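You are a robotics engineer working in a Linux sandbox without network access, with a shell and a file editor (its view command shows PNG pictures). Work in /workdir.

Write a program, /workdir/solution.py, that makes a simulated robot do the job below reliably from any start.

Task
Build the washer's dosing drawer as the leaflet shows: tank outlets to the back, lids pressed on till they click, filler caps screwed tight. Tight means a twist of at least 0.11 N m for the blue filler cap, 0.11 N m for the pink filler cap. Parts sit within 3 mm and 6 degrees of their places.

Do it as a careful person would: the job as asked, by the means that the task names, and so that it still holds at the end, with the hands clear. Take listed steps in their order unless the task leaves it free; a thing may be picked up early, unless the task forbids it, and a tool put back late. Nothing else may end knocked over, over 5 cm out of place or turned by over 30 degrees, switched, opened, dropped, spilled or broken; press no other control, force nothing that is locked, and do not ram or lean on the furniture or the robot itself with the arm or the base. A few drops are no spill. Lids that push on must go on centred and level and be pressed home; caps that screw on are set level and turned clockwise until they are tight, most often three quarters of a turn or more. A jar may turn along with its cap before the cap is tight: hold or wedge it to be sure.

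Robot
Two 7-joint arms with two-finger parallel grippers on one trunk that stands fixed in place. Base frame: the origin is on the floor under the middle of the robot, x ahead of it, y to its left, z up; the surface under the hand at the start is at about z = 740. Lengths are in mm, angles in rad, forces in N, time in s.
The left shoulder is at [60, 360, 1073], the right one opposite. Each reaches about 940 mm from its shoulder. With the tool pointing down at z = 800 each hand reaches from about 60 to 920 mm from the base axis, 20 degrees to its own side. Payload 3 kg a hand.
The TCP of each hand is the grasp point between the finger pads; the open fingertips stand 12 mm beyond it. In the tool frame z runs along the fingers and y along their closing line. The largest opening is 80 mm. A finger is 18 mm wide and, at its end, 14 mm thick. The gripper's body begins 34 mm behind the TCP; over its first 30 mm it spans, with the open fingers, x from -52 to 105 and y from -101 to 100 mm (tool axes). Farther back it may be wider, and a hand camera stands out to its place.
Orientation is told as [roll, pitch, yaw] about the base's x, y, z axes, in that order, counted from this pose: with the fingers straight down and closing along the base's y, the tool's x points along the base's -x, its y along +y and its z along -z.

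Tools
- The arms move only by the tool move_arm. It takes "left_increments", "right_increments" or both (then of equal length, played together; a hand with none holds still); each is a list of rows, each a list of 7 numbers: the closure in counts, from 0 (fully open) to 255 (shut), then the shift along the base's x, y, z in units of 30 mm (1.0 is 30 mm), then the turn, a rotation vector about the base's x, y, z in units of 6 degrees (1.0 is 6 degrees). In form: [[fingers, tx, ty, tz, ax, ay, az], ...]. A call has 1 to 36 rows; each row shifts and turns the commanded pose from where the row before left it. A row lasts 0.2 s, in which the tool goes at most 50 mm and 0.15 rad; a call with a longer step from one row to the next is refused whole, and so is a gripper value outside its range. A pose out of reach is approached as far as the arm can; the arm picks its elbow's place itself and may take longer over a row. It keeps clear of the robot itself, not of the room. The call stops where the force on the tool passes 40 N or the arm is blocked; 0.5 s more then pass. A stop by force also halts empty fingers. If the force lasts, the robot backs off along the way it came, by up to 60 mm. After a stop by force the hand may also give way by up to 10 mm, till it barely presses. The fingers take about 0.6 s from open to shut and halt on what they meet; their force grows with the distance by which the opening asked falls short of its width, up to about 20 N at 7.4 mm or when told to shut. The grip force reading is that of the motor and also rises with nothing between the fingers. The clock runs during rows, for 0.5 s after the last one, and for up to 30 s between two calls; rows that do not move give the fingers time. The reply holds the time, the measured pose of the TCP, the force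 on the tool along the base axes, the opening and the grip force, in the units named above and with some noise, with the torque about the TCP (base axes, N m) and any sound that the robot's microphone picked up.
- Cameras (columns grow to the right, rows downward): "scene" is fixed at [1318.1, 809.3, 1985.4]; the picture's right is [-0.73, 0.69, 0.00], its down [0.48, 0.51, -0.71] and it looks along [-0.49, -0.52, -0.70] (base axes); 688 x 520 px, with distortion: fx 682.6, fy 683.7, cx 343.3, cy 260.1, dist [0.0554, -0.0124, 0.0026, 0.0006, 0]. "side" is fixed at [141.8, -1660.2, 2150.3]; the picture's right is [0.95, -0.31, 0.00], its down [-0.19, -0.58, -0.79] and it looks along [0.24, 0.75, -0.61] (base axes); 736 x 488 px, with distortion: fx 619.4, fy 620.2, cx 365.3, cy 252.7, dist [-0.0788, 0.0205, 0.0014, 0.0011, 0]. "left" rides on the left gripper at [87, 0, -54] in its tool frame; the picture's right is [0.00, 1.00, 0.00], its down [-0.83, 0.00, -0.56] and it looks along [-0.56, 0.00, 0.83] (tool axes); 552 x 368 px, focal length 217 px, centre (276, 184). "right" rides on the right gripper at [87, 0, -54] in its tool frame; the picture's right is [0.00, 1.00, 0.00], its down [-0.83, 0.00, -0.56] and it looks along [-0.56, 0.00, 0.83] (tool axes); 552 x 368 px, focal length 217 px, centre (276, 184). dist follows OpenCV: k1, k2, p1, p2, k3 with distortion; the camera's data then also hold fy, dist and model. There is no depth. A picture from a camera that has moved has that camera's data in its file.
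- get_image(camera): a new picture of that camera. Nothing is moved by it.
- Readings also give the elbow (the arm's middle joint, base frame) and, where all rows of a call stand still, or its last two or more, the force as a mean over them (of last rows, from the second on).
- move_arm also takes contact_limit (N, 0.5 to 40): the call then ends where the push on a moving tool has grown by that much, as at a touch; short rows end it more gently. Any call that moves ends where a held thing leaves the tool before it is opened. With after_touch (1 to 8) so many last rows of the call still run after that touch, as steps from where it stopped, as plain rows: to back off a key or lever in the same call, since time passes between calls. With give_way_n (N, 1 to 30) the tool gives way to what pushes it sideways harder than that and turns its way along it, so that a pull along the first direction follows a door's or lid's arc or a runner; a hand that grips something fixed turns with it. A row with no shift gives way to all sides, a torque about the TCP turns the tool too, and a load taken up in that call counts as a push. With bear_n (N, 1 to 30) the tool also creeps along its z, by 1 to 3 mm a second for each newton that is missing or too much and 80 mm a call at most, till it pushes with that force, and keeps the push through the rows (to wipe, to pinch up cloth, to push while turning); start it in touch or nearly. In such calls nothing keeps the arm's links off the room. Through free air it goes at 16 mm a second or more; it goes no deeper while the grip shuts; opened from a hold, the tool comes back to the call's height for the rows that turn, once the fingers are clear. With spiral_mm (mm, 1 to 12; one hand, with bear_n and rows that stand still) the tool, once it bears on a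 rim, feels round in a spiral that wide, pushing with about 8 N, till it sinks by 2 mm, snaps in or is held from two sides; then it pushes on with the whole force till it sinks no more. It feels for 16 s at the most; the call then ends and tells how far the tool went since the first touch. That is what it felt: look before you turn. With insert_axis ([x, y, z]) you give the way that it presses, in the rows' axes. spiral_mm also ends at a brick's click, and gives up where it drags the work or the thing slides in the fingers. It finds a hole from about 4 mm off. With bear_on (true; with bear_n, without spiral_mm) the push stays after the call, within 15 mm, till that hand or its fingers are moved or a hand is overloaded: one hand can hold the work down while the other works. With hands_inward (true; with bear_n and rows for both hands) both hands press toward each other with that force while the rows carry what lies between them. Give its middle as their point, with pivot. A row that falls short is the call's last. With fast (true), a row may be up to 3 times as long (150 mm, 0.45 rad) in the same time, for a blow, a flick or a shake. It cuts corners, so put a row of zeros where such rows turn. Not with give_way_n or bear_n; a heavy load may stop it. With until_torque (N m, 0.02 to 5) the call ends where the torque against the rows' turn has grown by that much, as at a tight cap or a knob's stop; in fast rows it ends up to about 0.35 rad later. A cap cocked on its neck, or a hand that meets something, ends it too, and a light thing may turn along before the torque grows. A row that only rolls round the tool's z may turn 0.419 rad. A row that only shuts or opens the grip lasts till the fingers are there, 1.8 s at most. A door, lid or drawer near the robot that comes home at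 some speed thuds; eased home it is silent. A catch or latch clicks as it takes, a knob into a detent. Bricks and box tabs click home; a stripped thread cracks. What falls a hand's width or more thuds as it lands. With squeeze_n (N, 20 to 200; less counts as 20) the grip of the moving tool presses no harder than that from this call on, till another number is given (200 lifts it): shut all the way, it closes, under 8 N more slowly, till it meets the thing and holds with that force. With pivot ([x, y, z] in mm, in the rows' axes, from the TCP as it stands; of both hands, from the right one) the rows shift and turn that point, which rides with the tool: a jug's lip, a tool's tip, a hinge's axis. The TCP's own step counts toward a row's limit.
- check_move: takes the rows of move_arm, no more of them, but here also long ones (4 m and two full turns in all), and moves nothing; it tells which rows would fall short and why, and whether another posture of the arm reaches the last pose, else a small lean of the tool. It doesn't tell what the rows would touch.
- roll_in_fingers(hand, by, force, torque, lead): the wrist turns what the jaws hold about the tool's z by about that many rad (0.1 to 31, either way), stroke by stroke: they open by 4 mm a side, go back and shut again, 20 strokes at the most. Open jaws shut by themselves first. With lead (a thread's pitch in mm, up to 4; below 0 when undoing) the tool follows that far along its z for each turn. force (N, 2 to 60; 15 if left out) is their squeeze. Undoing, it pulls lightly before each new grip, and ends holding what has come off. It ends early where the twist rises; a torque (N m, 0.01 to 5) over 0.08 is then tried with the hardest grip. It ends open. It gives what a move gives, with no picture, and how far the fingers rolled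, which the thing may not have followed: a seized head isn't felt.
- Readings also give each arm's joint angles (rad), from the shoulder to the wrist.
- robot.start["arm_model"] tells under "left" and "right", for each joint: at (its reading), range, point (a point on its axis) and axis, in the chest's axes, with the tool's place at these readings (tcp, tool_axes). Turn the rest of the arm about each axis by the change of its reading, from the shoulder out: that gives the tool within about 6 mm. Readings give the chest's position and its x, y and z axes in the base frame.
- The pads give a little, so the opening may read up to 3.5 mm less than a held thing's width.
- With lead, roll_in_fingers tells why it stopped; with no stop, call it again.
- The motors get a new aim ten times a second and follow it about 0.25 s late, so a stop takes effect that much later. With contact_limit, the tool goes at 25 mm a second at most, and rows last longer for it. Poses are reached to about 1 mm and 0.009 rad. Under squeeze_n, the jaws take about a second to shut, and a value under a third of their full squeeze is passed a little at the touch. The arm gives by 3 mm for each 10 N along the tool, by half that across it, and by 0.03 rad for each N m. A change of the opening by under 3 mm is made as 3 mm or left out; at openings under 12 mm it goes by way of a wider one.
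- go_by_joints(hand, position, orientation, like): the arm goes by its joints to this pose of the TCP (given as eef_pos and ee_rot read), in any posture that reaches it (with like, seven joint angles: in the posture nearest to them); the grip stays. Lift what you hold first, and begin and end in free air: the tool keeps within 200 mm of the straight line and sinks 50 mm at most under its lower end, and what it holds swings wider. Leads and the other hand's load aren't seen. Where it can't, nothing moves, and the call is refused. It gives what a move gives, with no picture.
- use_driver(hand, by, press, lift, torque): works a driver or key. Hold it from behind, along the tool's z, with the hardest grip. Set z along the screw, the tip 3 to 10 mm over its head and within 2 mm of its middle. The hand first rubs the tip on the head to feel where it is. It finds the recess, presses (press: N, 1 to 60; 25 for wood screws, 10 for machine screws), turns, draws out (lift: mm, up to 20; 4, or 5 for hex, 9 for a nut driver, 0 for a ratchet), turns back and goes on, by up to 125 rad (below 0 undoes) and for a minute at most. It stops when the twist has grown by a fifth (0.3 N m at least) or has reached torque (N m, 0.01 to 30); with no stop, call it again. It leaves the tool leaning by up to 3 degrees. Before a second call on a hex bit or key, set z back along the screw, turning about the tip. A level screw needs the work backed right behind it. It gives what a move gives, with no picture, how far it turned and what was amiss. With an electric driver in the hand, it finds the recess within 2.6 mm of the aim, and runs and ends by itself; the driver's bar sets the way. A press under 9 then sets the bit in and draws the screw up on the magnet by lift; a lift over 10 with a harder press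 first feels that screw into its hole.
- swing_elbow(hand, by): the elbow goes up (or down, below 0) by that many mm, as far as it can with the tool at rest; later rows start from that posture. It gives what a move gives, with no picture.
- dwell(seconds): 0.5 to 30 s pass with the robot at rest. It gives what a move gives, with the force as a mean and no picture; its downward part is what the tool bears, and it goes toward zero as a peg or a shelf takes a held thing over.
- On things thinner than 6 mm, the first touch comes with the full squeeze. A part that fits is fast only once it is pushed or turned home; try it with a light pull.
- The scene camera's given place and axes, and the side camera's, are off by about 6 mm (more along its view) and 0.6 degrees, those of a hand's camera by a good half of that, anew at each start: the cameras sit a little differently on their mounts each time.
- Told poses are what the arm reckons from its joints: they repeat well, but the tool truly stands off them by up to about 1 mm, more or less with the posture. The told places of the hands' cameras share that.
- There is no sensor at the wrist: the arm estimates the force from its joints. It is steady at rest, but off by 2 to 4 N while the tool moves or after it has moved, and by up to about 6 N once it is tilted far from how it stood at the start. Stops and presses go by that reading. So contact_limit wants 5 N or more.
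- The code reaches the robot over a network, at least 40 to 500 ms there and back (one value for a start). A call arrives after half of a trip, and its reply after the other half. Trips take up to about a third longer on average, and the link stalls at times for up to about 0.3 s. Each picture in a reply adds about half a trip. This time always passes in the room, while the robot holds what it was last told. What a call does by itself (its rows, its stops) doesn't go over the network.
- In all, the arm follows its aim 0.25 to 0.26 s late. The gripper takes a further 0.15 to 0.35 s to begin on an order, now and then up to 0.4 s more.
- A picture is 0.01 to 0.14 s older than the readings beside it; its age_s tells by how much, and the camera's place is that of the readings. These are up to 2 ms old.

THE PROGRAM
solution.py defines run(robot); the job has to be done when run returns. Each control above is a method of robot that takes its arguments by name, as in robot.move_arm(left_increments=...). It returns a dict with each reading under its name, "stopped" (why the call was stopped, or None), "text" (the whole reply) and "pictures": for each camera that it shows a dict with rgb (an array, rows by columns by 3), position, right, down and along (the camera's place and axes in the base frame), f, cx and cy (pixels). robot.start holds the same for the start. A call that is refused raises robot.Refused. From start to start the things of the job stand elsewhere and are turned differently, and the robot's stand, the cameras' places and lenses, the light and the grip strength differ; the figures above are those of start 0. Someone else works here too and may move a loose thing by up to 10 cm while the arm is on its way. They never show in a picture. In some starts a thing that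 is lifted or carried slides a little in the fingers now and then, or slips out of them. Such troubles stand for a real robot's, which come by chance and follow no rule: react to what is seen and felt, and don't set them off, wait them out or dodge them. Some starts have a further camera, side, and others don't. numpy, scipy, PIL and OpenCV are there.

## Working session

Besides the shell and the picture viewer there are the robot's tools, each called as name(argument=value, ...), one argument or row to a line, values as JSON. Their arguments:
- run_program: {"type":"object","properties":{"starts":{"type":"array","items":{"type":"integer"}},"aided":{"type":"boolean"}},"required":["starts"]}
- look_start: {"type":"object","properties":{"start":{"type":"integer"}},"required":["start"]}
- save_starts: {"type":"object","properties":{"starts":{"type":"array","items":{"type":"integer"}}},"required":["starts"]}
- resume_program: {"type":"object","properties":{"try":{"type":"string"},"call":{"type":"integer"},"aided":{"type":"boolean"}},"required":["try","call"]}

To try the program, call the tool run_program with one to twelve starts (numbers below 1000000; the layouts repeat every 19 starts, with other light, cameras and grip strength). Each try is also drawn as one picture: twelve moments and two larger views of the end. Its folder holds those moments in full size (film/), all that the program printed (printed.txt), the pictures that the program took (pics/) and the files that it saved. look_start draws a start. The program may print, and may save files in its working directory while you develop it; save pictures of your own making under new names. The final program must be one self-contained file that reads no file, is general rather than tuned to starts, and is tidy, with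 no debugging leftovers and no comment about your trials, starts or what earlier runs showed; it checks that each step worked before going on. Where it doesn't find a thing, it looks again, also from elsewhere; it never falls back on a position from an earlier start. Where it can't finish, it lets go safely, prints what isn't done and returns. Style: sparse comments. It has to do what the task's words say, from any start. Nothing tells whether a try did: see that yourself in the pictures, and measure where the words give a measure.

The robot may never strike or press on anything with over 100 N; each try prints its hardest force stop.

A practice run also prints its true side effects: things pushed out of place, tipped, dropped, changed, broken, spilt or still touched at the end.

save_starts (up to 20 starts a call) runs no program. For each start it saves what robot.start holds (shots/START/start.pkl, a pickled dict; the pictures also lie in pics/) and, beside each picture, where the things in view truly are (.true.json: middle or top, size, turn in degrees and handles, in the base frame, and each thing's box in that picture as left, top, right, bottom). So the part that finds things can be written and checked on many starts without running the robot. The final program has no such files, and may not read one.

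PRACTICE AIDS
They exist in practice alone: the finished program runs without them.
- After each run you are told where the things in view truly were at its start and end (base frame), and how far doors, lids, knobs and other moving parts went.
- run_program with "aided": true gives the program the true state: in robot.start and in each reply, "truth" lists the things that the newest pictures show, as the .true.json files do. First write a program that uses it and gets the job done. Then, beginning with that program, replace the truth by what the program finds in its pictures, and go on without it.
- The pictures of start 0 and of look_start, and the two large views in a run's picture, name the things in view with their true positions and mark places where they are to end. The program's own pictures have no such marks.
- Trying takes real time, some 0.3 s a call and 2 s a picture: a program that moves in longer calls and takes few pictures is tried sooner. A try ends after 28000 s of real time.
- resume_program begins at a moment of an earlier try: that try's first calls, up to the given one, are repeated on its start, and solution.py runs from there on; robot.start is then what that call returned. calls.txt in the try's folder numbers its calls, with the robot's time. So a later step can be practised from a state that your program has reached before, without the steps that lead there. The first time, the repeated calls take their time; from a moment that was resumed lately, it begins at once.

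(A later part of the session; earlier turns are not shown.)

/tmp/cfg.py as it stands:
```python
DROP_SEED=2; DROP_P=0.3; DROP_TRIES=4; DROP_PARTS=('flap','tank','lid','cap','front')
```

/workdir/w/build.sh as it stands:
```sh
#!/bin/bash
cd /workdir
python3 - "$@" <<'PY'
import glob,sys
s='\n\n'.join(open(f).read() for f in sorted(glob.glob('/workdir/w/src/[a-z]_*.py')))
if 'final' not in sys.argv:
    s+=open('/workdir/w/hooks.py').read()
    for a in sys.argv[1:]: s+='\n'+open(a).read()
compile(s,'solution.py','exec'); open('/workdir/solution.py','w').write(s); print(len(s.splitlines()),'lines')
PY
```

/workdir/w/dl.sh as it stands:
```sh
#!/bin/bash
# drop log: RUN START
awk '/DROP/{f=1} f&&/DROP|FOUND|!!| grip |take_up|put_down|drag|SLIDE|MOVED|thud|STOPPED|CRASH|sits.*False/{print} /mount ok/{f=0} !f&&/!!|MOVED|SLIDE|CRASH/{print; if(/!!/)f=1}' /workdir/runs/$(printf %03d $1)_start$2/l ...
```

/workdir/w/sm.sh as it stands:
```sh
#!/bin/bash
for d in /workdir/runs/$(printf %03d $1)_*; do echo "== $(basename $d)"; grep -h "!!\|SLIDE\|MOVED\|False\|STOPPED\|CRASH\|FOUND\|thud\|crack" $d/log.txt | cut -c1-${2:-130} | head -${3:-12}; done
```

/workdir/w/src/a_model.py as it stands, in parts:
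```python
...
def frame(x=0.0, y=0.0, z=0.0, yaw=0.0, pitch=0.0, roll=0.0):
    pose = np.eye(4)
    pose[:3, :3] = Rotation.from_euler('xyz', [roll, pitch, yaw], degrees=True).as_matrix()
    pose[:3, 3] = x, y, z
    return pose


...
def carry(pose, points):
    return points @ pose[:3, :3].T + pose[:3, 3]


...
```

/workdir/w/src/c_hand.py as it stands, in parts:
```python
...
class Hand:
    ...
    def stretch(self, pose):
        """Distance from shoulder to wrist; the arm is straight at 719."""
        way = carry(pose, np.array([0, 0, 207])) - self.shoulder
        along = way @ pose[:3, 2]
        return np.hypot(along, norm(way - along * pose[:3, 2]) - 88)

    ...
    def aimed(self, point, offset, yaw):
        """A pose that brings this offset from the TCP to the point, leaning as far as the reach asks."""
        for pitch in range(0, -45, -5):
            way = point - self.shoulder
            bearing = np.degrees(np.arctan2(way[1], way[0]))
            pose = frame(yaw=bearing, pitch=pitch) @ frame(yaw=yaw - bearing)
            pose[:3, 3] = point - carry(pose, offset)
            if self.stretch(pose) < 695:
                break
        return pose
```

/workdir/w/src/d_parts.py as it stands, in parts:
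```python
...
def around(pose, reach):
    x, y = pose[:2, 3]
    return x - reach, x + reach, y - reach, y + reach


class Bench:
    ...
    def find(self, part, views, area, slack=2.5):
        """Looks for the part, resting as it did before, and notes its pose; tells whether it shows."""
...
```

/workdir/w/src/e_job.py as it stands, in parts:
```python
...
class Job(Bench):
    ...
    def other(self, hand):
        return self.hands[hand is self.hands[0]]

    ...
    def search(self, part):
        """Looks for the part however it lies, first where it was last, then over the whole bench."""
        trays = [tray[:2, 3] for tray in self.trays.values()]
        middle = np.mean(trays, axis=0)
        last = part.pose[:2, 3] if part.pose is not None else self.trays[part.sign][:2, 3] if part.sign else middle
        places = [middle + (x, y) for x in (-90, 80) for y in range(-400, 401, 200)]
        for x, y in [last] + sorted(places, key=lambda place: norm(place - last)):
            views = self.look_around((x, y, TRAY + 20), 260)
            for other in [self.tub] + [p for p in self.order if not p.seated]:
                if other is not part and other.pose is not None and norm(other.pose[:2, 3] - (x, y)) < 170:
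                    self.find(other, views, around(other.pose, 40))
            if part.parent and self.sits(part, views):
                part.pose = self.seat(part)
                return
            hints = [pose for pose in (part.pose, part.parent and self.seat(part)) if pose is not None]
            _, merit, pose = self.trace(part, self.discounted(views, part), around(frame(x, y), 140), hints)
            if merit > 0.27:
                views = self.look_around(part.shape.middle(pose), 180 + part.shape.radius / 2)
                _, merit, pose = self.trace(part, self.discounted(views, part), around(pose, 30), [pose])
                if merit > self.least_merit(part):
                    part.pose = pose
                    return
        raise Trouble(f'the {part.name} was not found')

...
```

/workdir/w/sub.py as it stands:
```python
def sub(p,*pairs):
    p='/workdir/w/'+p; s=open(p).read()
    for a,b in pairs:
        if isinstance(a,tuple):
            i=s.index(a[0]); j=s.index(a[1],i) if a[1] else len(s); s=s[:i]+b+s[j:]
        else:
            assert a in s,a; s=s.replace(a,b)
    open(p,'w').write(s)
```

```bash
cd /workdir; w/build.sh /tmp/cfg.py w/drop_hook.py
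```

```text
1668 lines
```

run_program(
  starts=[25,27],
)

```text
start 25: the program ran to its end; ended at 1301 s after 553 calls; force stops 0; side effects: none; picture: runs/037_start25/film.png
truly, at the start (base frame, mm): drawer tub middle [703.0, -103.0, 758.0], turned -164.0 degrees; blue tank middle [647.0, 153.0, 774.0], turned -79.0 degrees; filter tube middle [555.0, 304.0, 768.0], turned -79.0 degrees; level float middle [612.0, 312.0, 752.0], turned -79.0 degrees; pink tank middle [640.0, -292.0, 774.0], turned -90.0 degrees; filter tube middle [580.0, -458.0, 768.0], turned -90.0 degrees; level float middle [637.0, -454.0, 752.0], turned -90.0 degrees; gel flap middle [758.0, -310.0, 768.0], turned -90.0 degrees; drawer front middle [754.0, 254.0, 779.0], turned -79.0 degrees; blue tank lid middle [623.0, 236.0, 755.0], turned -79.0 degrees; blue filler cap middle [674.0, 324.0, 751.0], turned -79.0 degrees; pink tank lid middle [633.0, -378.0, 755.0], turned -90.0 degrees; pink filler cap middle [700.0, -454.0, 751.0], turned -90.0 degrees; detergent parts tray middle [666.0, 237.0, 746.0], turned -79.0 degrees; softener parts tray middle [675.0, -370.0, 748.0], turned -90.0 degrees
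truly, at the end (base frame, mm): drawer tub middle [601.0, -119.0, 758.0], turned -89.0 degrees; blue tank middle [613.0, -58.0, 774.0], turned -89.0 degrees; filter tube middle [642.0, -57.0, 772.0], turned -106.0 degrees; level float middle [574.0, -59.0, 756.0], turned -122.0 degrees; pink tank middle [614.0, -180.0, 774.0], turned -88.0 degrees; filter tube middle [606.0, -177.0, 756.0], turned -123.0 degrees; level float middle [575.0, -182.0, 756.0], turned -70.0 degrees; gel flap middle [588.0, -119.0, 768.0], turned 91.0 degrees; drawer front middle [517.0, -120.0, 776.0], turned -89.0 degrees; blue tank lid middle [606.0, -58.0, 811.0], turned -89.0 degrees; blue filler cap middle [606.0, -58.0, 820.0], turned 73.0 degrees; pink tank lid middle [607.0, -180.0, 811.0], turned -89.0 degrees; pink filler cap middle [607.0, -180.0, 820.0], turned 91.0 degrees; softener parts tray middle [678.0, -375.0, 748.0], turned -90.0 degrees; detergent parts tray middle [666.0, 237.0, 746.0], turned -79.0 degrees
truly, parts that move: green mailer left front ear turns from 90 (shut) to 0 (open) degrees: -0 at the start, -0 to -0 on the way, -0 at the end; green mailer right front ear turns from 90 (shut) to 0 (open) degrees: -0 at the start, -0 to -0 on the way, -0 at the end
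Setback: the gel flap slipped out of the fingers.
Setback: the pink tank slipped out of the fingers.
Setback: the filter tube of the pink tank slipped out of the fingers.
Setback: the filter tube of the pink tank could not be gripped where it was.
Setback: the filter tube of the pink tank is not where it was.
Setback: the filter tube of the pink tank is not where it was.
Setback: the filter tube of the pink tank is not where it was.
Setback: the pink lid slipped out of the fingers.
Setback: the drawer front slipped out of the fingers.
The drawer is built.
t 1301.2 calls 553 pics 140 cpu 443

start 27: the program ran to its end; ended at 1459 s after 645 calls; force stops 0; side effects: none; picture: runs/037_start27/film.png
truly, at the start (base frame, mm): drawer tub middle [781.0, 114.0, 758.0], turned 93.0 degrees; blue tank middle [814.0, 310.0, 774.0], turned -73.0 degrees; filter tube middle [708.0, 452.0, 768.0], turned -73.0 degrees; level float middle [764.0, 464.0, 752.0], turned -73.0 degrees; pink tank middle [739.0, -134.0, 774.0], turned -80.0 degrees; filter tube middle [710.0, -308.0, 768.0], turned -80.0 degrees; level float middle [765.0, -294.0, 752.0], turned -80.0 degrees; gel flap middle [858.0, -130.0, 768.0], turned -80.0 degrees; drawer front middle [911.0, 420.0, 779.0], turned -73.0 degrees; blue tank lid middle [782.0, 390.0, 755.0], turned -73.0 degrees; blue filler cap middle [824.0, 482.0, 751.0], turned -73.0 degrees; pink tank lid middle [747.0, -220.0, 755.0], turned -80.0 degrees; pink filler cap middle [827.0, -283.0, 751.0], turned -80.0 degrees; softener parts tray middle [787.0, -205.0, 748.0], turned -80.0 degrees
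truly, at the end (base frame, mm): drawer tub middle [687.0, 96.0, 758.0], turned -92.0 degrees; blue tank middle [702.0, 156.0, 774.0], turned -91.0 degrees; pink tank middle [698.0, 34.0, 774.0], turned -91.0 degrees; gel flap middle [673.0, 95.0, 768.0], turned 88.0 degrees; drawer front middle [956.0, 422.0, 767.0], turned -85.0 degrees; blue tank lid middle [694.0, 156.0, 811.0], turned -91.0 degrees; blue filler cap middle [694.0, 156.0, 820.0], turned -57.0 degrees; pink tank lid middle [690.0, 34.0, 811.0], turned -91.0 degrees; pink filler cap middle [690.0, 34.0, 820.0], turned 91.0 degrees; detergent parts tray middle [824.0, 395.0, 746.0], turned -73.0 degrees; softener parts tray middle [787.0, -205.0, 748.0], turned -80.0 degrees
truly, parts that move: green mailer left inner wall turns from 90 (shut) to 0 (open) degrees: 0 at the start, 0 to 0 on the way, 0 at the end; green mailer front wall turns from 90 (shut) to 0 (open) degrees: 0 at the start, 0 to 0 on the way, 0 at the end; green mailer left outer wall turns from 90 (shut) to 0 (open) degrees: -0 at the start, -0 to -0 on the way, -0 at the end; green mailer right outer wall turns from 90 (shut) to 0 (open) degrees: -0 at the start, -0 to -0 on the way, -0 at the end
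Setback: the gel flap slipped out of the fingers.
Setback: the gel flap could not be gripped where it was.
Setback: the pink tank slipped out of the fingers.
Setback: the pink tank needs another grip.
Setback: the filter tube of the blue tank slipped out of the fingers.
Setback: the place of the filter tube of the blue tank is out of reach.
Setback: the blue lid slipped out of the fingers.
Setback: the blue filler cap slipped out of the fingers.
Setback: the pink filler cap slipped out of the fingers.
Setback: the drawer front slipped out of the fingers.
Setback: the left hand does not get there.
Setback: the left hand does not get there.
Setback: the left hand does not get there.
Setback: the left hand does not get there.
The drawer is built.
t 1459.1 calls 645 pics 149 cpu 339
```

```bash
cd /workdir; w/dl.sh 37 25 140; echo; w/dl.sh 37 27 140
```

```text
 55 DROP gel flap (637.5 -134.9 827.5 y90.0)
 70 sits gel flap False [-0.3 -1.7 -0.8 0.6 0. 0.3] 0.05
 76 sits gel flap False
 82 FOUND gel flap (636.2 -105.7 767.9 y88.3 t-0.8,-44.6) 0.45
 82 grip gel flap r (634.8 -133.6 800.4 y88.2 t-0.8,-30.6) hold (2.9 0.0 42.8 y0.0 t0.0,14.0) 20
 82 grip gel flap r (634.8 -133.6 800.4 y88.2 t-0.8,-30.6) hold (2.9 0.0 42.8 y0.0 t0.0,14.0) 20
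 106 SLIDE gel flap (7.7 0.0 -41.9 y0.0 t0.0,-14.0) -> (8.4 0.2 -39.6 y-0.1 t0.2,-13.9)
 143 DROP pink tank (615.3 -154.4 827.3 y-90.0 t-0.2,0.1)
 158 sits pink tank False
 164 FOUND pink tank (614.5 -155.2 775.7 y-90.0 t-0.6,-0.2) 0.61
 164 grip pink tank r (618.0 -155.0 826.7 y0.0 t-0.2,0.6) hold (0.0 3.0 51.0 y90.0) 68
 211 SLIDE tube blue tank (-0.2 0.0 -41.1 y15.0) -> (-1.1 -0.3 -42.1 y15.0 t0.1,2.1)
 249 DROP tube pink tank (640.1 -128.8 827.3 y28.5 t-0.3,0.0)
 264 sits tube pink tank False [-0.5 0.2 -1.3 0. -0.4 0. ] 0.15
 270 FOUND tube pink tank (625.9 -134.2 753.8 y-26.6 t0.0,-84.5) 0.63
 270 grip tube pink tank None
 274 drag ok ['tube pink tank'] t=565
 274 !! pick the tube pink tank could not be gripped where it was
 286 sits tube pink tank False [ 0.7 -1.3 -0.3 0.4 0.5 -0. ] 0.17
 292 FOUND tube pink tank (628.5 -188.9 753.0 y-26.5 t0.0,-88.7) 0.66
 292 grip tube pink tank r (619.5 -187.5 763.8 y155.3 t-15.2,-16.0) hold (10.5 -2.8 8.9 y165.0 t-0.0,-105.0) 30
 295 !! pick the tube pink tank is not where it was
 307 sits tube pink tank False [-0.8 -1. -0.3 0.3 -0.4 0. ] 0.15
 313 FOUND tube pink tank (585.0 -162.1 754.5 y154.2 t0.0,-89.9) 0.62
 313 grip tube pink tank r (618.9 -181.6 765.2 y156.2 t-15.2,-14.5) hold (10.5 2.8 39.1 y15.0 t-0.0,75.0) 23
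 316 !! pick the tube pink tank is not where it was
 328 sits tube pink tank False
 334 FOUND tube pink tank (628.2 -181.4 756.9 y-25.9 t0.0,-88.2) 0.70
 334 grip tube pink tank r (619.5 -179.4 764.3 y155.9 t-15.2,-16.4) hold (7.2 -1.9 8.9 y165.0 t-0.0,-105.0) 23
 337 !! pick the tube pink tank is not where it was
 343 !! SKIP tube pink tank
 343 grip blue lid l (624.4 236.7 761.5 y11.4) hold (0.0 0.0 17.5 y90.0) 68
 353 MOVED tub [ 1.9 -50.9 -0. ]
 379 DROP pink lid (636.2 -373.7 788.6 y90.2)
 394 sits pink lid False
 400 FOUND pink lid (632.4 -373.2 745.5 y-89.9 t-0.8,0.5) 0.63
 400 grip pink lid r (632.7 -373.3 763.0 y0.1 t0.5,0.8) hold (0.0 0.0 17.5 y90.0) 68
 507 DROP drawer front (756.4 252.4 815.8 y-78.4 t0.3,0.0)
 522 sits drawer front False [-0.2 0.4 -1.6 -0.2 -0.7 -0.2] 0.11
 528 FOUND drawer front (753.7 254.1 744.0 y-78.3) 0.69
 528 grip drawer front l (753.7 254.1 808.0 y-78.3) hold (0.0 0.0 64.0 y0.0) 28

 57 DROP gel flap (809.1 -69.4 828.5 y-82.3)
 72 sits gel flap False [-0.3 1.1 0.6 -0.4 0. 0.2] 0.04
 79 FOUND gel flap (805.4 -22.1 768.8 y-84.4 t0.1,-89.6) 0.72
 79 grip gel flap None
 79 grip gel flap None
 83 drag ok ['gel flap'] t=190
 83 !! pick the gel flap could not be gripped where it was
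 96 sits gel flap False [ 0.3 1.5 -2.1 -0.6 0.1 -0.2] 0.06
 102 FOUND gel flap (799.7 41.2 738.7 y-85.6 t0.3,-0.3) 0.69
 102 grip gel flap l (798.0 41.3 786.7 y4.4 t-0.3,-7.3) hold (-0.0 -1.5 48.0 y90.0 t0.0,-7.0) 73
 146 DROP pink tank (716.3 -63.0 826.4 y-83.9 t-0.2,-0.4)
 161 sits pink tank False
 167 FOUND pink tank (716.8 -49.0 738.9 y-82.4) 0.72
 167 grip pink tank r (707.0 -50.3 789.9 y7.6) hold (0.0 -10.0 51.0 y90.0) 61
 175 !! place the pink tank needs another grip
 182 put_down ok [] t=380
 190 sits pink tank False
 196 FOUND pink tank (745.3 -150.0 744.0 y100.7) 0.74
 196 grip pink tank r (742.4 -150.5 795.0 y10.7) hold (0.0 3.0 51.0 y-90.0) 68
 240 DROP tube blue tank (714.2 399.0 828.3 y-7.9 t0.6,-0.2)
 255 sits tube blue tank False [-0.2 -0.6 -0.8 0.2 -0.1 0. ] 0.03
 261 FOUND tube blue tank (697.4 427.3 751.6 y-72.2 t-0.0,-87.5) 0.63
 261 grip tube blue tank l (696.1 439.1 760.9 y108.1 t15.0,-2.6) hold (8.7 2.3 12.0 y-165.0 t0.0,-90.0) 23
 283 take_up_fallen ok ['tube blue tank'] t=599
 283 !! place the place of the tube blue tank is out of reach
 290 put_down ok [] t=615
 298 sits tube blue tank False [ 0.3 -0. -0.9 0. 0.1 -0. ] 0.02
 304 FOUND tube blue tank (680.8 -131.1 744.0 y80.6) 0.49
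 304 grip tube blue tank l (679.5 -130.5 787.0 y-24.4 t0.0,-7.0) hold (0.4 1.4 43.0 y-105.0 t-0.0,-7.0) 30
 367 DROP blue lid (783.0 389.5 800.0 y-73.1)
 382 sits blue lid False
 388 FOUND blue lid (782.6 389.8 744.0 y-73.0) 0.68
 388 grip blue lid l (782.6 389.8 761.5 y17.0) hold (0.0 0.0 17.5 y90.0) 68
 441 DROP blue cap (713.0 207.3 834.2 y-39.1)
 456 sits blue cap False
 462 FOUND blue cap (712.3 207.3 740.0 y-56.7) 0.64
 462 grip blue cap l (713.6 213.7 764.0 y78.3 t-0.0,33.0) hold (-4.6 4.6 24.0 y135.0 t-0.0,33.0) 46
 503 DROP pink cap (763.8 -135.8 839.4 y-13.9)
 518 sits pink cap False
 525 FOUND pink cap (763.5 -135.7 744.0 y-35.2) 0.59
 525 grip pink cap r (763.5 -135.7 758.5 y24.8) hold (0.0 0.0 14.5 y60.0) 46
 568 DROP drawer front (867.2 393.4 840.7 y-74.4 t14.2,-0.1)
 569 heard: thud
 583 sits drawer front False
 586 !! go the left hand does not get there
 599 sits drawer front False [-339.5 377.8 27.5 91.6 9.8 1.6] 0.41
 602 !! go the left hand does not get there
 615 sits drawer front False [-339.4 378.1 27.9 91.6 9.3 1.7] 0.42
 618 !! go the left hand does not get there
 631 sits drawer front False [-338.6 378.3 28. 92. 9.6 1.6] 0.42
 634 !! go the left hand does not get there
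 641 !! SKIP drawer front
```

```bash
cd /workdir; for d in runs/*; do if [ -f $d/log.txt ] && ! grep -q DROP $d/log.txt; then grep -H -B4 "slipped out" $d/log.txt | grep -v "^--" | sed 's/runs.//; s/.log.txt//' | cut -c1-150; fi; done | head -70; ls runs | wc -l
```

```text
022_start12- 155    play r 7 [8] (520.4 -412.3 793.4 y15.1) e [ 0.3 -0.1 -0.6] 
022_start12- 156    shut 14.8 (520.3 -412.2 793.4 y15.2)
022_start12- 157    pic 41 r (520.3 -412.2 793.4 y15.2)
022_start12- 157   pick ok ["pink tank's filter tube"] t=319
022_start12: 158 !! play Trouble the pink tank's filter tube slipped out of the fingers
022_start12- 162    pic 42 r (560.0 -280.3 936.1 y60.1 t-0.3,0.1)
022_start12- 164    pic 43 r (560.0 -282.5 936.0 y-30.1)
022_start12- 164   find pink tank's filter tube False (558.7 -282.3 827.5 y12.0) 0.29/0.29 [42, 43]
022_start12: 164 line 1123, in run line 1043, in run line 1025, in build line 1010, in mount line 941, in place line 792, in travel line 594, in go li
028_start20-  73    shut 53.9 (686.1 252.9 794.3 y0.1)
028_start20-  74    pic 22 l (686.1 252.9 794.3 y0.1)
028_start20-  74   pick ok ['blue tank'] t=182
028_start20-  75    STOPPED stopped in row 4 (left hand): the held thing left the tool; the commanded pose is now the measured one
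028_start20:  75 !! play Trouble the blue tank slipped out of the fingers
028_start20- 118    shut 53.9 (692.2 -197.2 794.8 y6.9 t0.3,-0.0)
028_start20- 119    pic 34 r (692.2 -197.2 794.8 y6.9 t0.3,-0.0)
028_start20- 119   pick ok ['pink tank'] t=283
028_start20- 120    STOPPED stopped in row 6 (right hand): the held thing left the tool; the commanded pose is now the measured one
028_start20: 120 !! play Trouble the pink tank slipped out of the fingers
71
```

```bash
cd /workdir/w; cat > /tmp/e.py <<'EOF'
exec(open('/workdir/w/sub.py').read())
sub('src/c_hand.py',('''        """A pose that brings this offset from the TCP to the point, leaning as far as the reach asks."""
        for pitch in range(0, -45, -5):
            way = point - self.shoulder
            bearing = np.degrees(np.arctan2(way[1], way[0]))
            pose = frame(yaw=bearing, pitch=pitch) @ frame(yaw=yaw - bearing)
            pose[:3, 3] = point - carry(pose, offset)
            if self.stretch(pose) < 695:
                break
        return pose
''','''        """A pose that brings this offset from the TCP to the point, leaning and keeping back as the reach asks."""
        way = point - self.shoulder
        bearing = np.degrees(np.arctan2(way[1], way[0]))
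        for short, pitch in itertools.product(range(0, 300, 20), range(0, -45, -5)):
            pose = frame(yaw=bearing, pitch=pitch) @ frame(yaw=yaw - bearing)
            pose[:3, 3] = point - carry(pose, offset) - short * frame(yaw=bearing)[:3, 0]
            if self.stretch(pose) < 695:
                break
        return pose
'''))
sub('src/e_job.py',('''                    self.find(other, views, around(other.pose, 40))
''','''                    self.find(other, views, around(other.pose, 115 if other is self.tub else 40))
'''))
EOF
python3 /tmp/e.py; cd ..; w/build.sh
```

```text
1630 lines
```

run_program(
  starts=[29,30,31,32,33,34,35,36],
)

```text
start 29: the program ran to its end; ended at 673 s after 306 calls; force stops 0; side effects: none; picture: runs/038_start29/film.png
truly, at the start (base frame, mm): drawer tub middle [729.0, 17.0, 758.0], turned 60.0 degrees; blue tank middle [726.0, 240.0, 774.0], turned -83.0 degrees; filter tube middle [647.0, 398.0, 768.0], turned -83.0 degrees; level float middle [704.0, 400.0, 752.0], turned -83.0 degrees; pink tank middle [685.0, -190.0, 774.0], turned -91.0 degrees; filter tube middle [623.0, -355.0, 768.0], turned -91.0 degrees; level float middle [673.0, -358.0, 752.0], turned -167.0 degrees; gel flap middle [803.0, -210.0, 768.0], turned -91.0 degrees; drawer front middle [841.0, 332.0, 779.0], turned -83.0 degrees; blue tank lid middle [709.0, 324.0, 755.0], turned -83.0 degrees; blue filler cap middle [766.0, 408.0, 751.0], turned -83.0 degrees; pink tank lid middle [677.0, -276.0, 755.0], turned -91.0 degrees; pink filler cap middle [727.0, -347.0, 751.0], turned -8.0 degrees; detergent parts tray middle [751.0, 321.0, 746.0], turned -83.0 degrees; softener parts tray middle [719.0,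 -268.0, 748.0], turned -91.0 degrees
truly, at the end (base frame, mm): drawer tub middle [673.0, 28.0, 758.0], turned -90.0 degrees; blue tank middle [685.0, 89.0, 774.0], turned -89.0 degrees; filter tube middle [714.0, 89.0, 772.0], turned -112.0 degrees; level float middle [646.0, 89.0, 756.0], turned -129.0 degrees; pink tank middle [685.0, -33.0, 774.0], turned -89.0 degrees; filter tube middle [714.0, -32.0, 772.0], turned -45.0 degrees; level float middle [646.0, -33.0, 756.0], turned -45.0 degrees; gel flap middle [659.0, 28.0, 768.0], turned -90.0 degrees; drawer front middle [589.0, 28.0, 776.0], turned -90.0 degrees; blue tank lid middle [678.0, 89.0, 811.0], turned -89.0 degrees; blue filler cap middle [678.0, 89.0, 820.0], turned 68.0 degrees; pink tank lid middle [678.0, -33.0, 811.0], turned -89.0 degrees; pink filler cap middle [678.0, -33.0, 820.0], turned 177.0 degrees; softener parts tray middle [719.0, -268.0, 748.0], turned -91.0 degrees; detergent parts tray middle [751.0, 321.0, 746.0], turned -83.0 degrees
The drawer is built.
t 672.7 calls 306 pics 67 cpu 123

start 30: the program ran to its end; ended at 616 s after 308 calls; force stops 0; side effects: none; picture: runs/038_start30/film.png
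truly, at the start (base frame, mm): drawer tub middle [687.0, -83.0, 758.0], turned -1.0 degrees; blue tank middle [665.0, 141.0, 774.0], turned -90.0 degrees; filter tube middle [603.0, 307.0, 768.0], turned -90.0 degrees; level float middle [660.0, 303.0, 752.0], turned -90.0 degrees; pink tank middle [635.0, -290.0, 774.0], turned -89.0 degrees; filter tube middle [578.0, -457.0, 768.0], turned -89.0 degrees; level float middle [635.0, -452.0, 752.0], turned -89.0 degrees; gel flap middle [754.0, -305.0, 768.0], turned -89.0 degrees; drawer front middle [789.0, 220.0, 779.0], turned -90.0 degrees; blue tank lid middle [657.0, 227.0, 755.0], turned -90.0 degrees; blue filler cap middle [723.0, 304.0, 751.0], turned -90.0 degrees; pink tank lid middle [630.0, -376.0, 755.0], turned -89.0 degrees; pink filler cap middle [698.0, -451.0, 751.0], turned -89.0 degrees; detergent parts tray middle [699.0, 220.0, 746.0], turned -90.0 degrees; softener parts tray middle [672.0, -367.0, 748.0], turned -89.0 degrees
truly, at the end (base frame, mm): drawer tub middle [624.0, -74.0, 758.0], turned -92.0 degrees; blue tank middle [639.0, -13.0, 774.0], turned -91.0 degrees; filter tube middle [668.0, -14.0, 772.0], turned -121.0 degrees; level float middle [599.0, -12.0, 756.0], turned -106.0 degrees; pink tank middle [636.0, -135.0, 774.0], turned -91.0 degrees; filter tube middle [665.0, -136.0, 772.0], turned -58.0 degrees; level float middle [597.0, -134.0, 756.0], turned -74.0 degrees; gel flap middle [611.0, -73.0, 768.0], turned -92.0 degrees; drawer front middle [541.0, -71.0, 776.0], turned -92.0 degrees; blue tank lid middle [631.0, -13.0, 811.0], turned -91.0 degrees; blue filler cap middle [631.0, -13.0, 820.0], turned 59.0 degrees; pink tank lid middle [629.0, -135.0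, 811.0], turned -91.0 degrees; pink filler cap middle [629.0, -135.0, 820.0], turned 60.0 degrees; softener parts tray middle [672.0, -367.0, 748.0], turned -89.0 degrees; detergent parts tray middle [699.0, 220.0, 746.0], turned -90.0 degrees
truly, parts that move: green mailer left front ear turns from 90 (shut) to 0 (open) degrees: -0 at the start, -0 to -0 on the way, -0 at the end; green mailer front wall turns from 90 (shut) to 0 (open) degrees: 0 at the start, 0 to 0 on the way, 0 at the end; green mailer right front ear turns from 90 (shut) to 0 (open) degrees: -0 at the start, -0 to -0 on the way, -0 at the end
The drawer is built.
t 615.7 calls 308 pics 67 cpu 121

start 31: the program ran to its end; ended at 628 s after 311 calls; force stops 0; side effects: none; picture: runs/038_start31/film.png
truly, at the start (base frame, mm): drawer tub middle [664.0, 1.0, 758.0], turned 157.0 degrees; blue tank middle [661.0, 209.0, 774.0], turned -71.0 degrees; filter tube middle [550.0, 347.0, 768.0], turned -71.0 degrees; level float middle [605.0, 361.0, 752.0], turned -71.0 degrees; pink tank middle [570.0, -242.0, 774.0], turned -86.0 degrees; filter tube middle [520.0, -412.0, 768.0], turned -86.0 degrees; level float middle [577.0, -404.0, 752.0], turned -86.0 degrees; gel flap middle [689.0, -253.0, 768.0], turned -86.0 degrees; drawer front middle [754.0, 324.0, 779.0], turned -71.0 degrees; blue tank lid middle [626.0, 288.0, 755.0], turned -71.0 degrees; blue filler cap middle [665.0, 382.0, 751.0], turned -71.0 degrees; pink tank lid middle [568.0, -329.0, 755.0], turned -86.0 degrees; pink filler cap middle [661.0, -399.0, 751.0], turned 133.0 degrees; softener parts tray middle [609.0, -318.0, 748.0], turned -86.0 degrees; detergent parts tray middle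 [669.0, 294.0, 746.0], turned -71.0 degrees
truly, at the end (base frame, mm): drawer tub middle [576.0, -10.0, 758.0], turned -92.0 degrees; blue tank middle [591.0, 50.0, 774.0], turned -91.0 degrees; filter tube middle [620.0, 50.0, 772.0], turned -102.0 degrees; level float middle [551.0, 50.0, 756.0], turned -147.0 degrees; pink tank middle [588.0, -72.0, 774.0], turned -91.0 degrees; filter tube middle [617.0, -72.0, 772.0], turned -56.0 degrees; level float middle [549.0, -71.0, 756.0], turned -42.0 degrees; gel flap middle [563.0, -10.0, 768.0], turned -91.0 degrees; drawer front middle [493.0, -8.0, 776.0], turned -92.0 degrees; blue tank lid middle [583.0, 50.0, 812.0], turned -91.0 degrees; blue filler cap middle [583.0, 50.0, 821.0], turned 63.0 degrees; pink tank lid middle [580.0, -71.0, 810.0], turned -91.0 degrees; pink filler cap middle [580.0, -71.0, 820.0], turned -77.0 degrees; softener parts tray middle [609.0, -318.0, 748.0], turned -86.0 degrees; detergent parts tray middle [669.0, 294.0, 746.0], turned -71.0 degrees
truly, parts that move: green mailer front wall turns from 90 (shut) to 0 (open) degrees: 0 at the start, 0 to 0 on the way, 0 at the end
The drawer is built.
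t 628.1 calls 311 pics 69 cpu 124

start 32: the program ran to its end; ended at 976 s after 417 calls; force stops 0; side effects: none; picture: runs/038_start32/film.png
truly, at the start (base frame, mm): drawer tub middle [613.0, 14.0, 758.0], turned -142.0 degrees; blue tank middle [608.0, 253.0, 774.0], turned -88.0 degrees; filter tube middle [543.0, 417.0, 768.0], turned -88.0 degrees; level float middle [600.0, 415.0, 752.0], turned -88.0 degrees; pink tank middle [590.0, -192.0, 774.0], turned -90.0 degrees; filter tube middle [530.0, -358.0, 768.0], turned -90.0 degrees; level float middle [587.0, -354.0, 752.0], turned -90.0 degrees; gel flap middle [709.0, -210.0, 768.0], turned -90.0 degrees; drawer front middle [730.0, 335.0, 779.0], turned -88.0 degrees; blue tank lid middle [598.0, 339.0, 755.0], turned -88.0 degrees; blue filler cap middle [663.0, 417.0, 751.0], turned -88.0 degrees; pink tank lid middle [615.0, -293.0, 755.0], turned -95.0 degrees; pink filler cap middle [650.0, -354.0, 751.0], turned -90.0 degrees; detergent parts tray middle [640.0, 332.0, 746.0], turned -88.0 degrees; softener parts tray middle [625.0, -270.0, 748.0], turned -90.0 degrees
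truly, at the end (base frame, mm): drawer tub middle [571.0, 32.0, 758.0], turned -90.0 degrees; blue tank middle [583.0, 93.0, 774.0], turned -89.0 degrees; filter tube middle [612.0, 94.0, 772.0], turned -118.0 degrees; level float middle [545.0, 92.0, 756.0], turned -100.0 degrees; pink tank middle [585.0, -29.0, 774.0], turned -89.0 degrees; filter tube middle [613.0, -28.0, 772.0], turned -61.0 degrees; level float middle [545.0, -29.0, 756.0], turned -73.0 degrees; gel flap middle [558.0, 32.0, 768.0], turned -90.0 degrees; drawer front middle [487.0, 32.0, 776.0], turned -90.0 degrees; blue tank lid middle [576.0, 93.0, 811.0], turned -89.0 degrees; blue filler cap middle [576.0, 93.0, 820.0], turned 95.0 degrees; pink tank lid middle [577.0, -29.0, 811.0], turned -89.0 degrees; pink filler cap middle [577.0, -29.0, 820.0], turned 77.0 degrees; detergent parts tray middle [641.0, 332.0, 746.0], turned -88.0 degrees; softener parts tray middle [625.0, -270.0, 748.0], turned -90.0 degrees
Setback: the hand met something beside the blue filler cap.
Setback: the hand met something beside the blue filler cap.
Setback: the hand met something beside the blue filler cap.
Setback: the hand met something beside the blue filler cap.
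The drawer is built.
t 976.3 calls 417 pics 101 cpu 222

start 33: the program ran to its end; ended at 709 s after 300 calls; force stops 0; side effects: none; picture: runs/038_start33/film.png
truly, at the start (base frame, mm): drawer tub middle [668.0, -111.0, 758.0], turned 152.0 degrees; blue tank middle [667.0, 103.0, 774.0], turned -86.0 degrees; filter tube middle [596.0, 265.0, 768.0], turned -86.0 degrees; level float middle [653.0, 265.0, 752.0], turned -86.0 degrees; pink tank middle [659.0, -337.0, 774.0], turned -92.0 degrees; filter tube middle [593.0, -501.0, 768.0], turned -92.0 degrees; level float middle [650.0, -499.0, 752.0], turned -92.0 degrees; gel flap middle [777.0, -359.0, 768.0], turned -92.0 degrees; drawer front middle [786.0, 190.0, 779.0], turned -86.0 degrees; blue tank lid middle [654.0, 189.0, 755.0], turned -86.0 degrees; blue filler cap middle [716.0, 269.0, 751.0], turned -86.0 degrees; pink tank lid middle [649.0, -423.0, 755.0], turned -92.0 degrees; pink filler cap middle [700.0, -503.0, 751.0], turned -78.0 degrees; detergent parts tray middle [697.0, 184.0, 746.0], turned -86.0 degrees; softener parts tray middle [691.0, -417.0, 748.0], turned -92.0 degrees
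truly, at the end (base frame, mm): drawer tub middle [629.0, -118.0, 758.0], turned -91.0 degrees; blue tank middle [642.0, -57.0, 774.0], turned -90.0 degrees; filter tube middle [671.0, -57.0, 772.0], turned -116.0 degrees; level float middle [603.0, -57.0, 756.0], turned -132.0 degrees; pink tank middle [640.0, -179.0, 774.0], turned -91.0 degrees; filter tube middle [669.0, -180.0, 772.0], turned -48.0 degrees; level float middle [601.0, -178.0, 756.0], turned -77.0 degrees; gel flap middle [615.0, -118.0, 768.0], turned -91.0 degrees; drawer front middle [545.0, -116.0, 776.0], turned -91.0 degrees; blue tank lid middle [635.0, -57.0, 811.0], turned -90.0 degrees; blue filler cap middle [635.0, -57.0, 820.0], turned 66.0 degrees; pink tank lid middle [633.0, -179.0, 811.0], turned -91.0 degrees; pink filler cap middle [633.0, -179.0, 820.0], turned 71.0 degrees; softener parts tray middle [691.0, -417.0, 748.0], turned -92.0 degrees; detergent parts tray middle [697.0, 184.0, 746.0], turned -86.0 degrees
truly, parts that move: green mailer right front ear turns from 90 (shut) to 0 (open) degrees: -0 at the start, -0 to -0 on the way, -0 at the end; green mailer right inner wall turns from 90 (shut) to 0 (open) degrees: 0 at the start, 0 to 0 on the way, 0 at the end
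The drawer is built.
t 708.7 calls 300 pics 65 cpu 118

start 34: the program ran to its end; ended at 696 s after 303 calls; force stops 0; side effects: none; picture: runs/038_start34/film.png
truly, at the start (base frame, mm): drawer tub middle [724.0, 11.0, 758.0], turned -147.0 degrees; blue tank middle [708.0, 240.0, 774.0], turned -77.0 degrees; filter tube middle [611.0, 387.0, 768.0], turned -77.0 degrees; level float middle [668.0, 397.0, 752.0], turned -77.0 degrees; pink tank middle [680.0, -186.0, 774.0], turned -94.0 degrees; filter tube middle [608.0, -347.0, 768.0], turned -94.0 degrees; level float middle [665.0, -347.0, 752.0], turned -94.0 degrees; gel flap middle [797.0, -212.0, 768.0], turned -94.0 degrees; drawer front middle [811.0, 344.0, 779.0], turned -77.0 degrees; blue tank lid middle [681.0, 322.0, 755.0], turned -77.0 degrees; blue filler cap middle [729.0, 411.0, 751.0], turned -77.0 degrees; pink tank lid middle [667.0, -271.0, 755.0], turned -94.0 degrees; pink filler cap middle [761.0, -346.0, 751.0], turned -63.0 degrees; softener parts tray middle [709.0, -266.0, 748.0], turned -94.0 degrees; detergent parts tray middle [724.0, 324.0, 746.0], turned -77.0 degrees
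truly, at the end (base frame, mm): drawer tub middle [656.0, 28.0, 758.0], turned -90.0 degrees; blue tank middle [668.0, 89.0, 774.0], turned -89.0 degrees; filter tube middle [697.0, 90.0, 772.0], turned -104.0 degrees; level float middle [629.0, 89.0, 756.0], turned -106.0 degrees; pink tank middle [669.0, -33.0, 774.0], turned -89.0 degrees; filter tube middle [698.0, -32.0, 772.0], turned -40.0 degrees; level float middle [630.0, -34.0, 756.0], turned -79.0 degrees; gel flap middle [643.0, 28.0, 768.0], turned -90.0 degrees; drawer front middle [573.0, 28.0, 776.0], turned -90.0 degrees; blue tank lid middle [661.0, 89.0, 811.0], turned -89.0 degrees; blue filler cap middle [661.0, 89.0, 820.0], turned 60.0 degrees; pink tank lid middle [662.0, -33.0, 811.0], turned -89.0 degrees; pink filler cap middle [662.0, -33.0, 820.0], turned 134.0 degrees; detergent parts tray middle [724.0, 324.0, 746.0], turned -77.0 degrees; softener parts tray middle [709.0, -266.0, 748.0], turned -94.0 degrees
truly, parts that move: green mailer left front ear turns from 90 (shut) to 0 (open) degrees: -0 at the start, -0 to -0 on the way, -0 at the end; green mailer front wall turns from 90 (shut) to 0 (open) degrees: 0 at the start, 0 to 0 on the way, 0 at the end; green mailer right front ear turns from 90 (shut) to 0 (open) degrees: -0 at the start, -0 to -0 on the way, -0 at the end; green mailer right inner wall turns from 90 (shut) to 0 (open) degrees: 0 at the start, 0 to 0 on the way, 0 at the end
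The drawer is built.
t 695.4 calls 303 pics 66 cpu 120

start 35: the program ran to its end; ended at 645 s after 308 calls; force stops 0; side effects: none; picture: runs/038_start35/film.png
truly, at the start (base frame, mm): drawer tub middle [736.0, -69.0, 758.0], turned 26.0 degrees; blue tank middle [610.0, 144.0, 774.0], turned -100.0 degrees; filter tube middle [580.0, 318.0, 768.0], turned -100.0 degrees; level float middle [635.0, 304.0, 752.0], turned -100.0 degrees; pink tank middle [640.0, -292.0, 774.0], turned -90.0 degrees; filter tube middle [580.0, -458.0, 768.0], turned -90.0 degrees; level float middle [637.0, -454.0, 752.0], turned -90.0 degrees; gel flap middle [759.0, -310.0, 768.0], turned -90.0 degrees; drawer front middle [747.0, 199.0, 779.0], turned -100.0 degrees; blue tank lid middle [618.0, 230.0, 755.0], turned -100.0 degrees; blue filler cap middle [697.0, 293.0, 751.0], turned -100.0 degrees; pink tank lid middle [633.0, -378.0, 755.0], turned -90.0 degrees; pink filler cap middle [700.0, -454.0, 751.0], turned -90.0 degrees; detergent parts tray middle [658.0, 215.0, 746.0], turned -100.0 degrees; softener parts tray middle [675.0, -370.0, 748.0], turned -90.0 degrees
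truly, at the end (base frame, mm): drawer tub middle [610.0, -77.0, 758.0], turned -89.0 degrees; blue tank middle [623.0, -16.0, 774.0], turned -89.0 degrees; filter tube middle [652.0, -15.0, 772.0], turned -144.0 degrees; pink tank middle [624.0, -138.0, 774.0], turned -89.0 degrees; filter tube middle [653.0, -137.0, 772.0], turned -43.0 degrees; level float middle [585.0, -139.0, 756.0], turned -74.0 degrees; gel flap middle [596.0, -78.0, 768.0], turned -89.0 degrees; drawer front middle [526.0, -78.0, 776.0], turned -89.0 degrees; blue tank lid middle [616.0, -16.0, 812.0], turned -89.0 degrees; blue filler cap middle [616.0, -16.0, 821.0], turned 66.0 degrees; pink tank lid middle [617.0, -138.0, 811.0], turned -89.0 degrees; pink filler cap middle [617.0, -138.0, 820.0], turned 80.0 degrees; softener parts tray middle [675.0, -370.0, 748.0], turned -90.0 degrees; detergent parts tray middle [658.0, 215.0, 746.0], turned -100.0 degrees
truly, parts that move: green mailer left front ear turns from 90 (shut) to 0 (open) degrees: -0 at the start, -0 to -0 on the way, -0 at the end; green mailer front wall turns from 90 (shut) to 0 (open) degrees: 0 at the start, 0 to 0 on the way, 0 at the end; green mailer right front ear turns from 90 (shut) to 0 (open) degrees: -0 at the start, -0 to -0 on the way, -0 at the end; green mailer right inner wall turns from 90 (shut) to 0 (open) degrees: 0 at the start, 0 to 0 on the way, 0 at the end
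The drawer is built.
t 644.6 calls 308 pics 69 cpu 126

start 36: the program ran to its end; ended at 710 s after 321 calls; force stops 0; side effects: none; picture: runs/038_start36/film.png
truly, at the start (base frame, mm): drawer tub middle [775.0, 57.0, 758.0], turned 32.0 degrees; blue tank middle [684.0, 288.0, 774.0], turned -92.0 degrees; filter tube middle [630.0, 456.0, 768.0], turned -92.0 degrees; level float middle [687.0, 450.0, 752.0], turned -92.0 degrees; pink tank middle [683.0, -135.0, 774.0], turned -91.0 degrees; filter tube middle [620.0, -300.0, 768.0], turned -91.0 degrees; level float middle [677.0, -297.0, 752.0], turned -91.0 degrees; gel flap middle [801.0, -155.0, 768.0], turned -91.0 degrees; drawer front middle [811.0, 360.0, 779.0], turned -92.0 degrees; blue tank lid middle [680.0, 374.0, 755.0], turned -92.0 degrees; blue filler cap middle [750.0, 447.0, 751.0], turned -92.0 degrees; pink tank lid middle [674.0, -221.0, 755.0], turned -91.0 degrees; pink filler cap middle [744.0, -287.0, 751.0], turned -118.0 degrees; detergent parts tray middle [722.0, 364.0, 746.0], turned -92.0 degrees; softener parts tray middle [716.0, -214.0, 748.0], turned -91.0 degrees
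truly, at the end (base frame, mm): drawer tub middle [654.0, 83.0, 758.0], turned -91.0 degrees; blue tank middle [669.0, 143.0, 774.0], turned -91.0 degrees; filter tube middle [697.0, 143.0, 772.0], turned -125.0 degrees; level float middle [629.0, 144.0, 756.0], turned -140.0 degrees; pink tank middle [665.0, 21.0, 774.0], turned -91.0 degrees; filter tube middle [694.0, 21.0, 772.0], turned -60.0 degrees; level float middle [626.0, 22.0, 756.0], turned -58.0 degrees; gel flap middle [640.0, 83.0, 768.0], turned -91.0 degrees; drawer front middle [570.0, 84.0, 776.0], turned -91.0 degrees; blue tank lid middle [662.0, 143.0, 812.0], turned -91.0 degrees; blue filler cap middle [662.0, 143.0, 821.0], turned 73.0 degrees; pink tank lid middle [658.0, 21.0, 811.0], turned -91.0 degrees; pink filler cap middle [658.0, 21.0, 820.0], turned 79.0 degrees; detergent parts tray middle [722.0, 364.0, 746.0], turned -92.0 degrees; softener parts tray middle [716.0, -214.0, 748.0], turned -91.0 degrees
truly, parts that move: green mailer left front ear turns from 90 (shut) to 0 (open) degrees: -0 at the start, -0 to -0 on the way, -0 at the end; green mailer front wall turns from 90 (shut) to 0 (open) degrees: 0 at the start, 0 to 0 on the way, 0 at the end; green mailer right front ear turns from 90 (shut) to 0 (open) degrees: -0 at the start, -0 to -0 on the way, -0 at the end
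The drawer is built.
t 709.9 calls 321 pics 72 cpu 133
```

```bash
cd /workdir; w/sm.sh 38 130 8; grep -n "mount ok \['pink lid" -A75 runs/038_start32/log.txt | cut -c1-170 | grep -v " pic " | head -60
```

```text
== 038_start29
  87   MOVED pink tank [ 28.  -13.4   0. ]
 300   sits drawer front False
== 038_start30
== 038_start31
 222   MOVED blue filler cap [  9.1 -14.8   0. ]
 225   MOVED blue filler cap [ 42.4 -71.8   0. ]
 281    STOPPED it has come off its thread and is still held
== 038_start32
  14   find drawer front False None 0.25/0.00 [1, 2, 3, 4, 5, 6]
 223 !! pick Trouble the hand met something beside the blue filler cap
 235   sits blue filler cap False [-0.7  0.2 -3.   0.1 -0.1 -0. ] 0.29
 241  FOUND blue filler cap (662.7 417.1 744.0 y-73.2) 0.63
 248 !! pick Trouble the hand met something beside the blue filler cap
 260   sits blue filler cap False [-0.2  0.5 -1.5  0.1 -0.1 -0. ] 0.32
 266  FOUND blue filler cap (662.7 417.1 744.0 y15.9) 0.61
 273 !! pick Trouble the hand met something beside the blue filler cap
== 038_start33
== 038_start34
== 038_start35
  56    SLIDE gel flap (-0.4 -0.0 -47.1 y-90.0 t-0.3,0.0) -> (0.4 -0.0 -51.4 y-90.2 t1.6,0.1)
 242    STOPPED it has come off its thread and is still held
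== 038_start36
  58    SLIDE gel flap (-0.5 -0.0 -46.0 y90.0 t0.4,0.0) -> (-0.0 -0.3 -49.0 y90.0 t-1.3,-0.1)
 153    SLIDE float of the pink tank (0.5 -0.0 -21.0 y-45.0 t0.2,-0.2) -> (-0.9 1.0 -21.7 y-45.0 t-0.3,0.7)
 160    SLIDE float of the pink tank (-0.9 1.0 -21.7 y-45.0 t-0.3,0.7) -> (-2.1 0.6 -20.5 y-45.0 t-4.0,7.1)
 255    STOPPED it has come off its thread and is still held
195: 215  mount ok ['pink lid'] t=435
196- 215   grip blue filler cap l (663.7 418.0 758.5 y-60.0) hold (0.0 0.0 14.5 y-60.0) 46
198- 219   find blue filler cap True (662.9 416.3 744.0 y-0.0) 0.58/0.21 [53]
199- 222    play l 7 [8] (663.2 416.5 779.6 y-60.1) STOP
200- 223    play l 8 [8] (663.3 416.4 779.0 y-60.2 t0.5,-0.3) STOP
201- 223 !! pick Trouble the hand met something beside the blue filler cap
205- 235   sits blue filler cap False [-0.7  0.2 -3.   0.1 -0.1 -0. ] 0.29
206- 235   trace blue filler cap 0.67 (663.1 416.9 744.0 y-16.5) [54, 55, 56] 1s
210- 241   trace blue filler cap 0.63 (662.7 417.1 744.0 y-73.2) [57, 58, 59] 1s
211- 241  FOUND blue filler cap (662.7 417.1 744.0 y-73.2) 0.63
212- 241   grip blue filler cap l (662.7 417.1 758.5 y-88.2) hold (0.0 0.0 14.5 y-15.0) 46
214- 244   find blue filler cap True (662.1 416.4 744.0 y-73.2) 0.60/0.19 [60]
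215- 247    play l 7 [8] (662.4 416.0 778.9 y-88.3 t0.6,-0.2) STOP
216- 248    play l 7 [8] (662.3 416.5 779.3 y-88.4 t0.5,0.1) STOP
217- 248 !! pick Trouble the hand met something beside the blue filler cap
221- 260   sits blue filler cap False [-0.2  0.5 -1.5  0.1 -0.1 -0. ] 0.32
222- 260   trace blue filler cap 0.70 (663.0 416.8 744.0 y13.9) [61, 62, 63] 1s
226- 266   trace blue filler cap 0.61 (662.7 417.1 744.0 y15.9) [64, 65, 66] 1s
227- 266  FOUND blue filler cap (662.7 417.1 744.0 y15.9) 0.61
228- 266   grip blue filler cap l (662.7 417.1 758.5 y60.9) hold (0.0 0.0 14.5 y45.0) 46
230- 269   find blue filler cap True (662.9 417.7 744.0 y15.9) 0.65/0.19 [67]
231- 272    play l 7 [8] (663.1 418.2 779.1 y60.9 t-0.5,-0.3) STOP
232- 273    play l 7 [8] (662.8 418.0 779.3 y60.9 t-0.3,-0.4) STOP
233- 273 !! pick Trouble the hand met something beside the blue filler cap
237- 285   sits blue filler cap False [-0.4  0.2 -1.8  0.1 -0.2 -0. ] 0.31
238- 285   trace blue filler cap 0.68 (662.8 417.0 744.0 y-17.4) [68, 69, 70] 1s
242- 291   trace blue filler cap 0.61 (662.4 417.2 744.0 y-24.5) [71, 72, 73] 1s
243- 291  FOUND blue filler cap (662.4 417.2 744.0 y-24.5) 0.61
244- 291   grip blue filler cap l (662.4 417.2 758.5 y35.5) hold (0.0 0.0 14.5 y60.0) 39
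246- 294   find blue filler cap True (663.5 417.3 744.0 y-24.5) 0.64/0.21 [74]
247- 297    play l 7 [8] (664.3 417.5 779.1 y35.3 t-0.4,-0.1) STOP
248- 298    play l 7 [8] (664.4 417.6 779.0 y35.3 t-0.4,-0.1) STOP F [ 1.2 -1.6  4.2]
249- 298 !! pick Trouble the hand met something beside the blue filler cap
253- 310   sits blue filler cap False [ 0.4  1.6 -0.6  0.  -0.  -0. ] 0.31
254- 310   trace blue filler cap 0.69 (662.9 417.0 744.0 y-64.6) [75, 76, 77] 1s
258- 316   trace blue filler cap 0.63 (662.7 417.0 744.0 y-0.9) [78, 79, 80] 1s
259- 316  FOUND blue filler cap (662.7 417.0 744.0 y-0.9) 0.63
260- 316   grip blue filler cap l (662.7 417.0 758.5 y-30.9) hold (0.0 0.0 14.5 y-30.0) 39
262- 319   find blue filler cap True (663.2 416.7 744.0 y-0.9) 0.56/0.20 [81]
263- 322    play l 7 [8] (663.4 416.3 758.4 y-31.2) e [ 0.2 -0.4 -0.1]
264- 323    shut 30.7 (663.4 416.3 758.5 y-31.2)
266- 324   pick ok ['blue filler cap'] t=654
268- 326   find tub True (575.7 31.7 740.1 y-89.6) 0.57/0.32 [83]
269- 326   sight blue filler cap seat (574.6 92.3 814.0 y-89.4)
```

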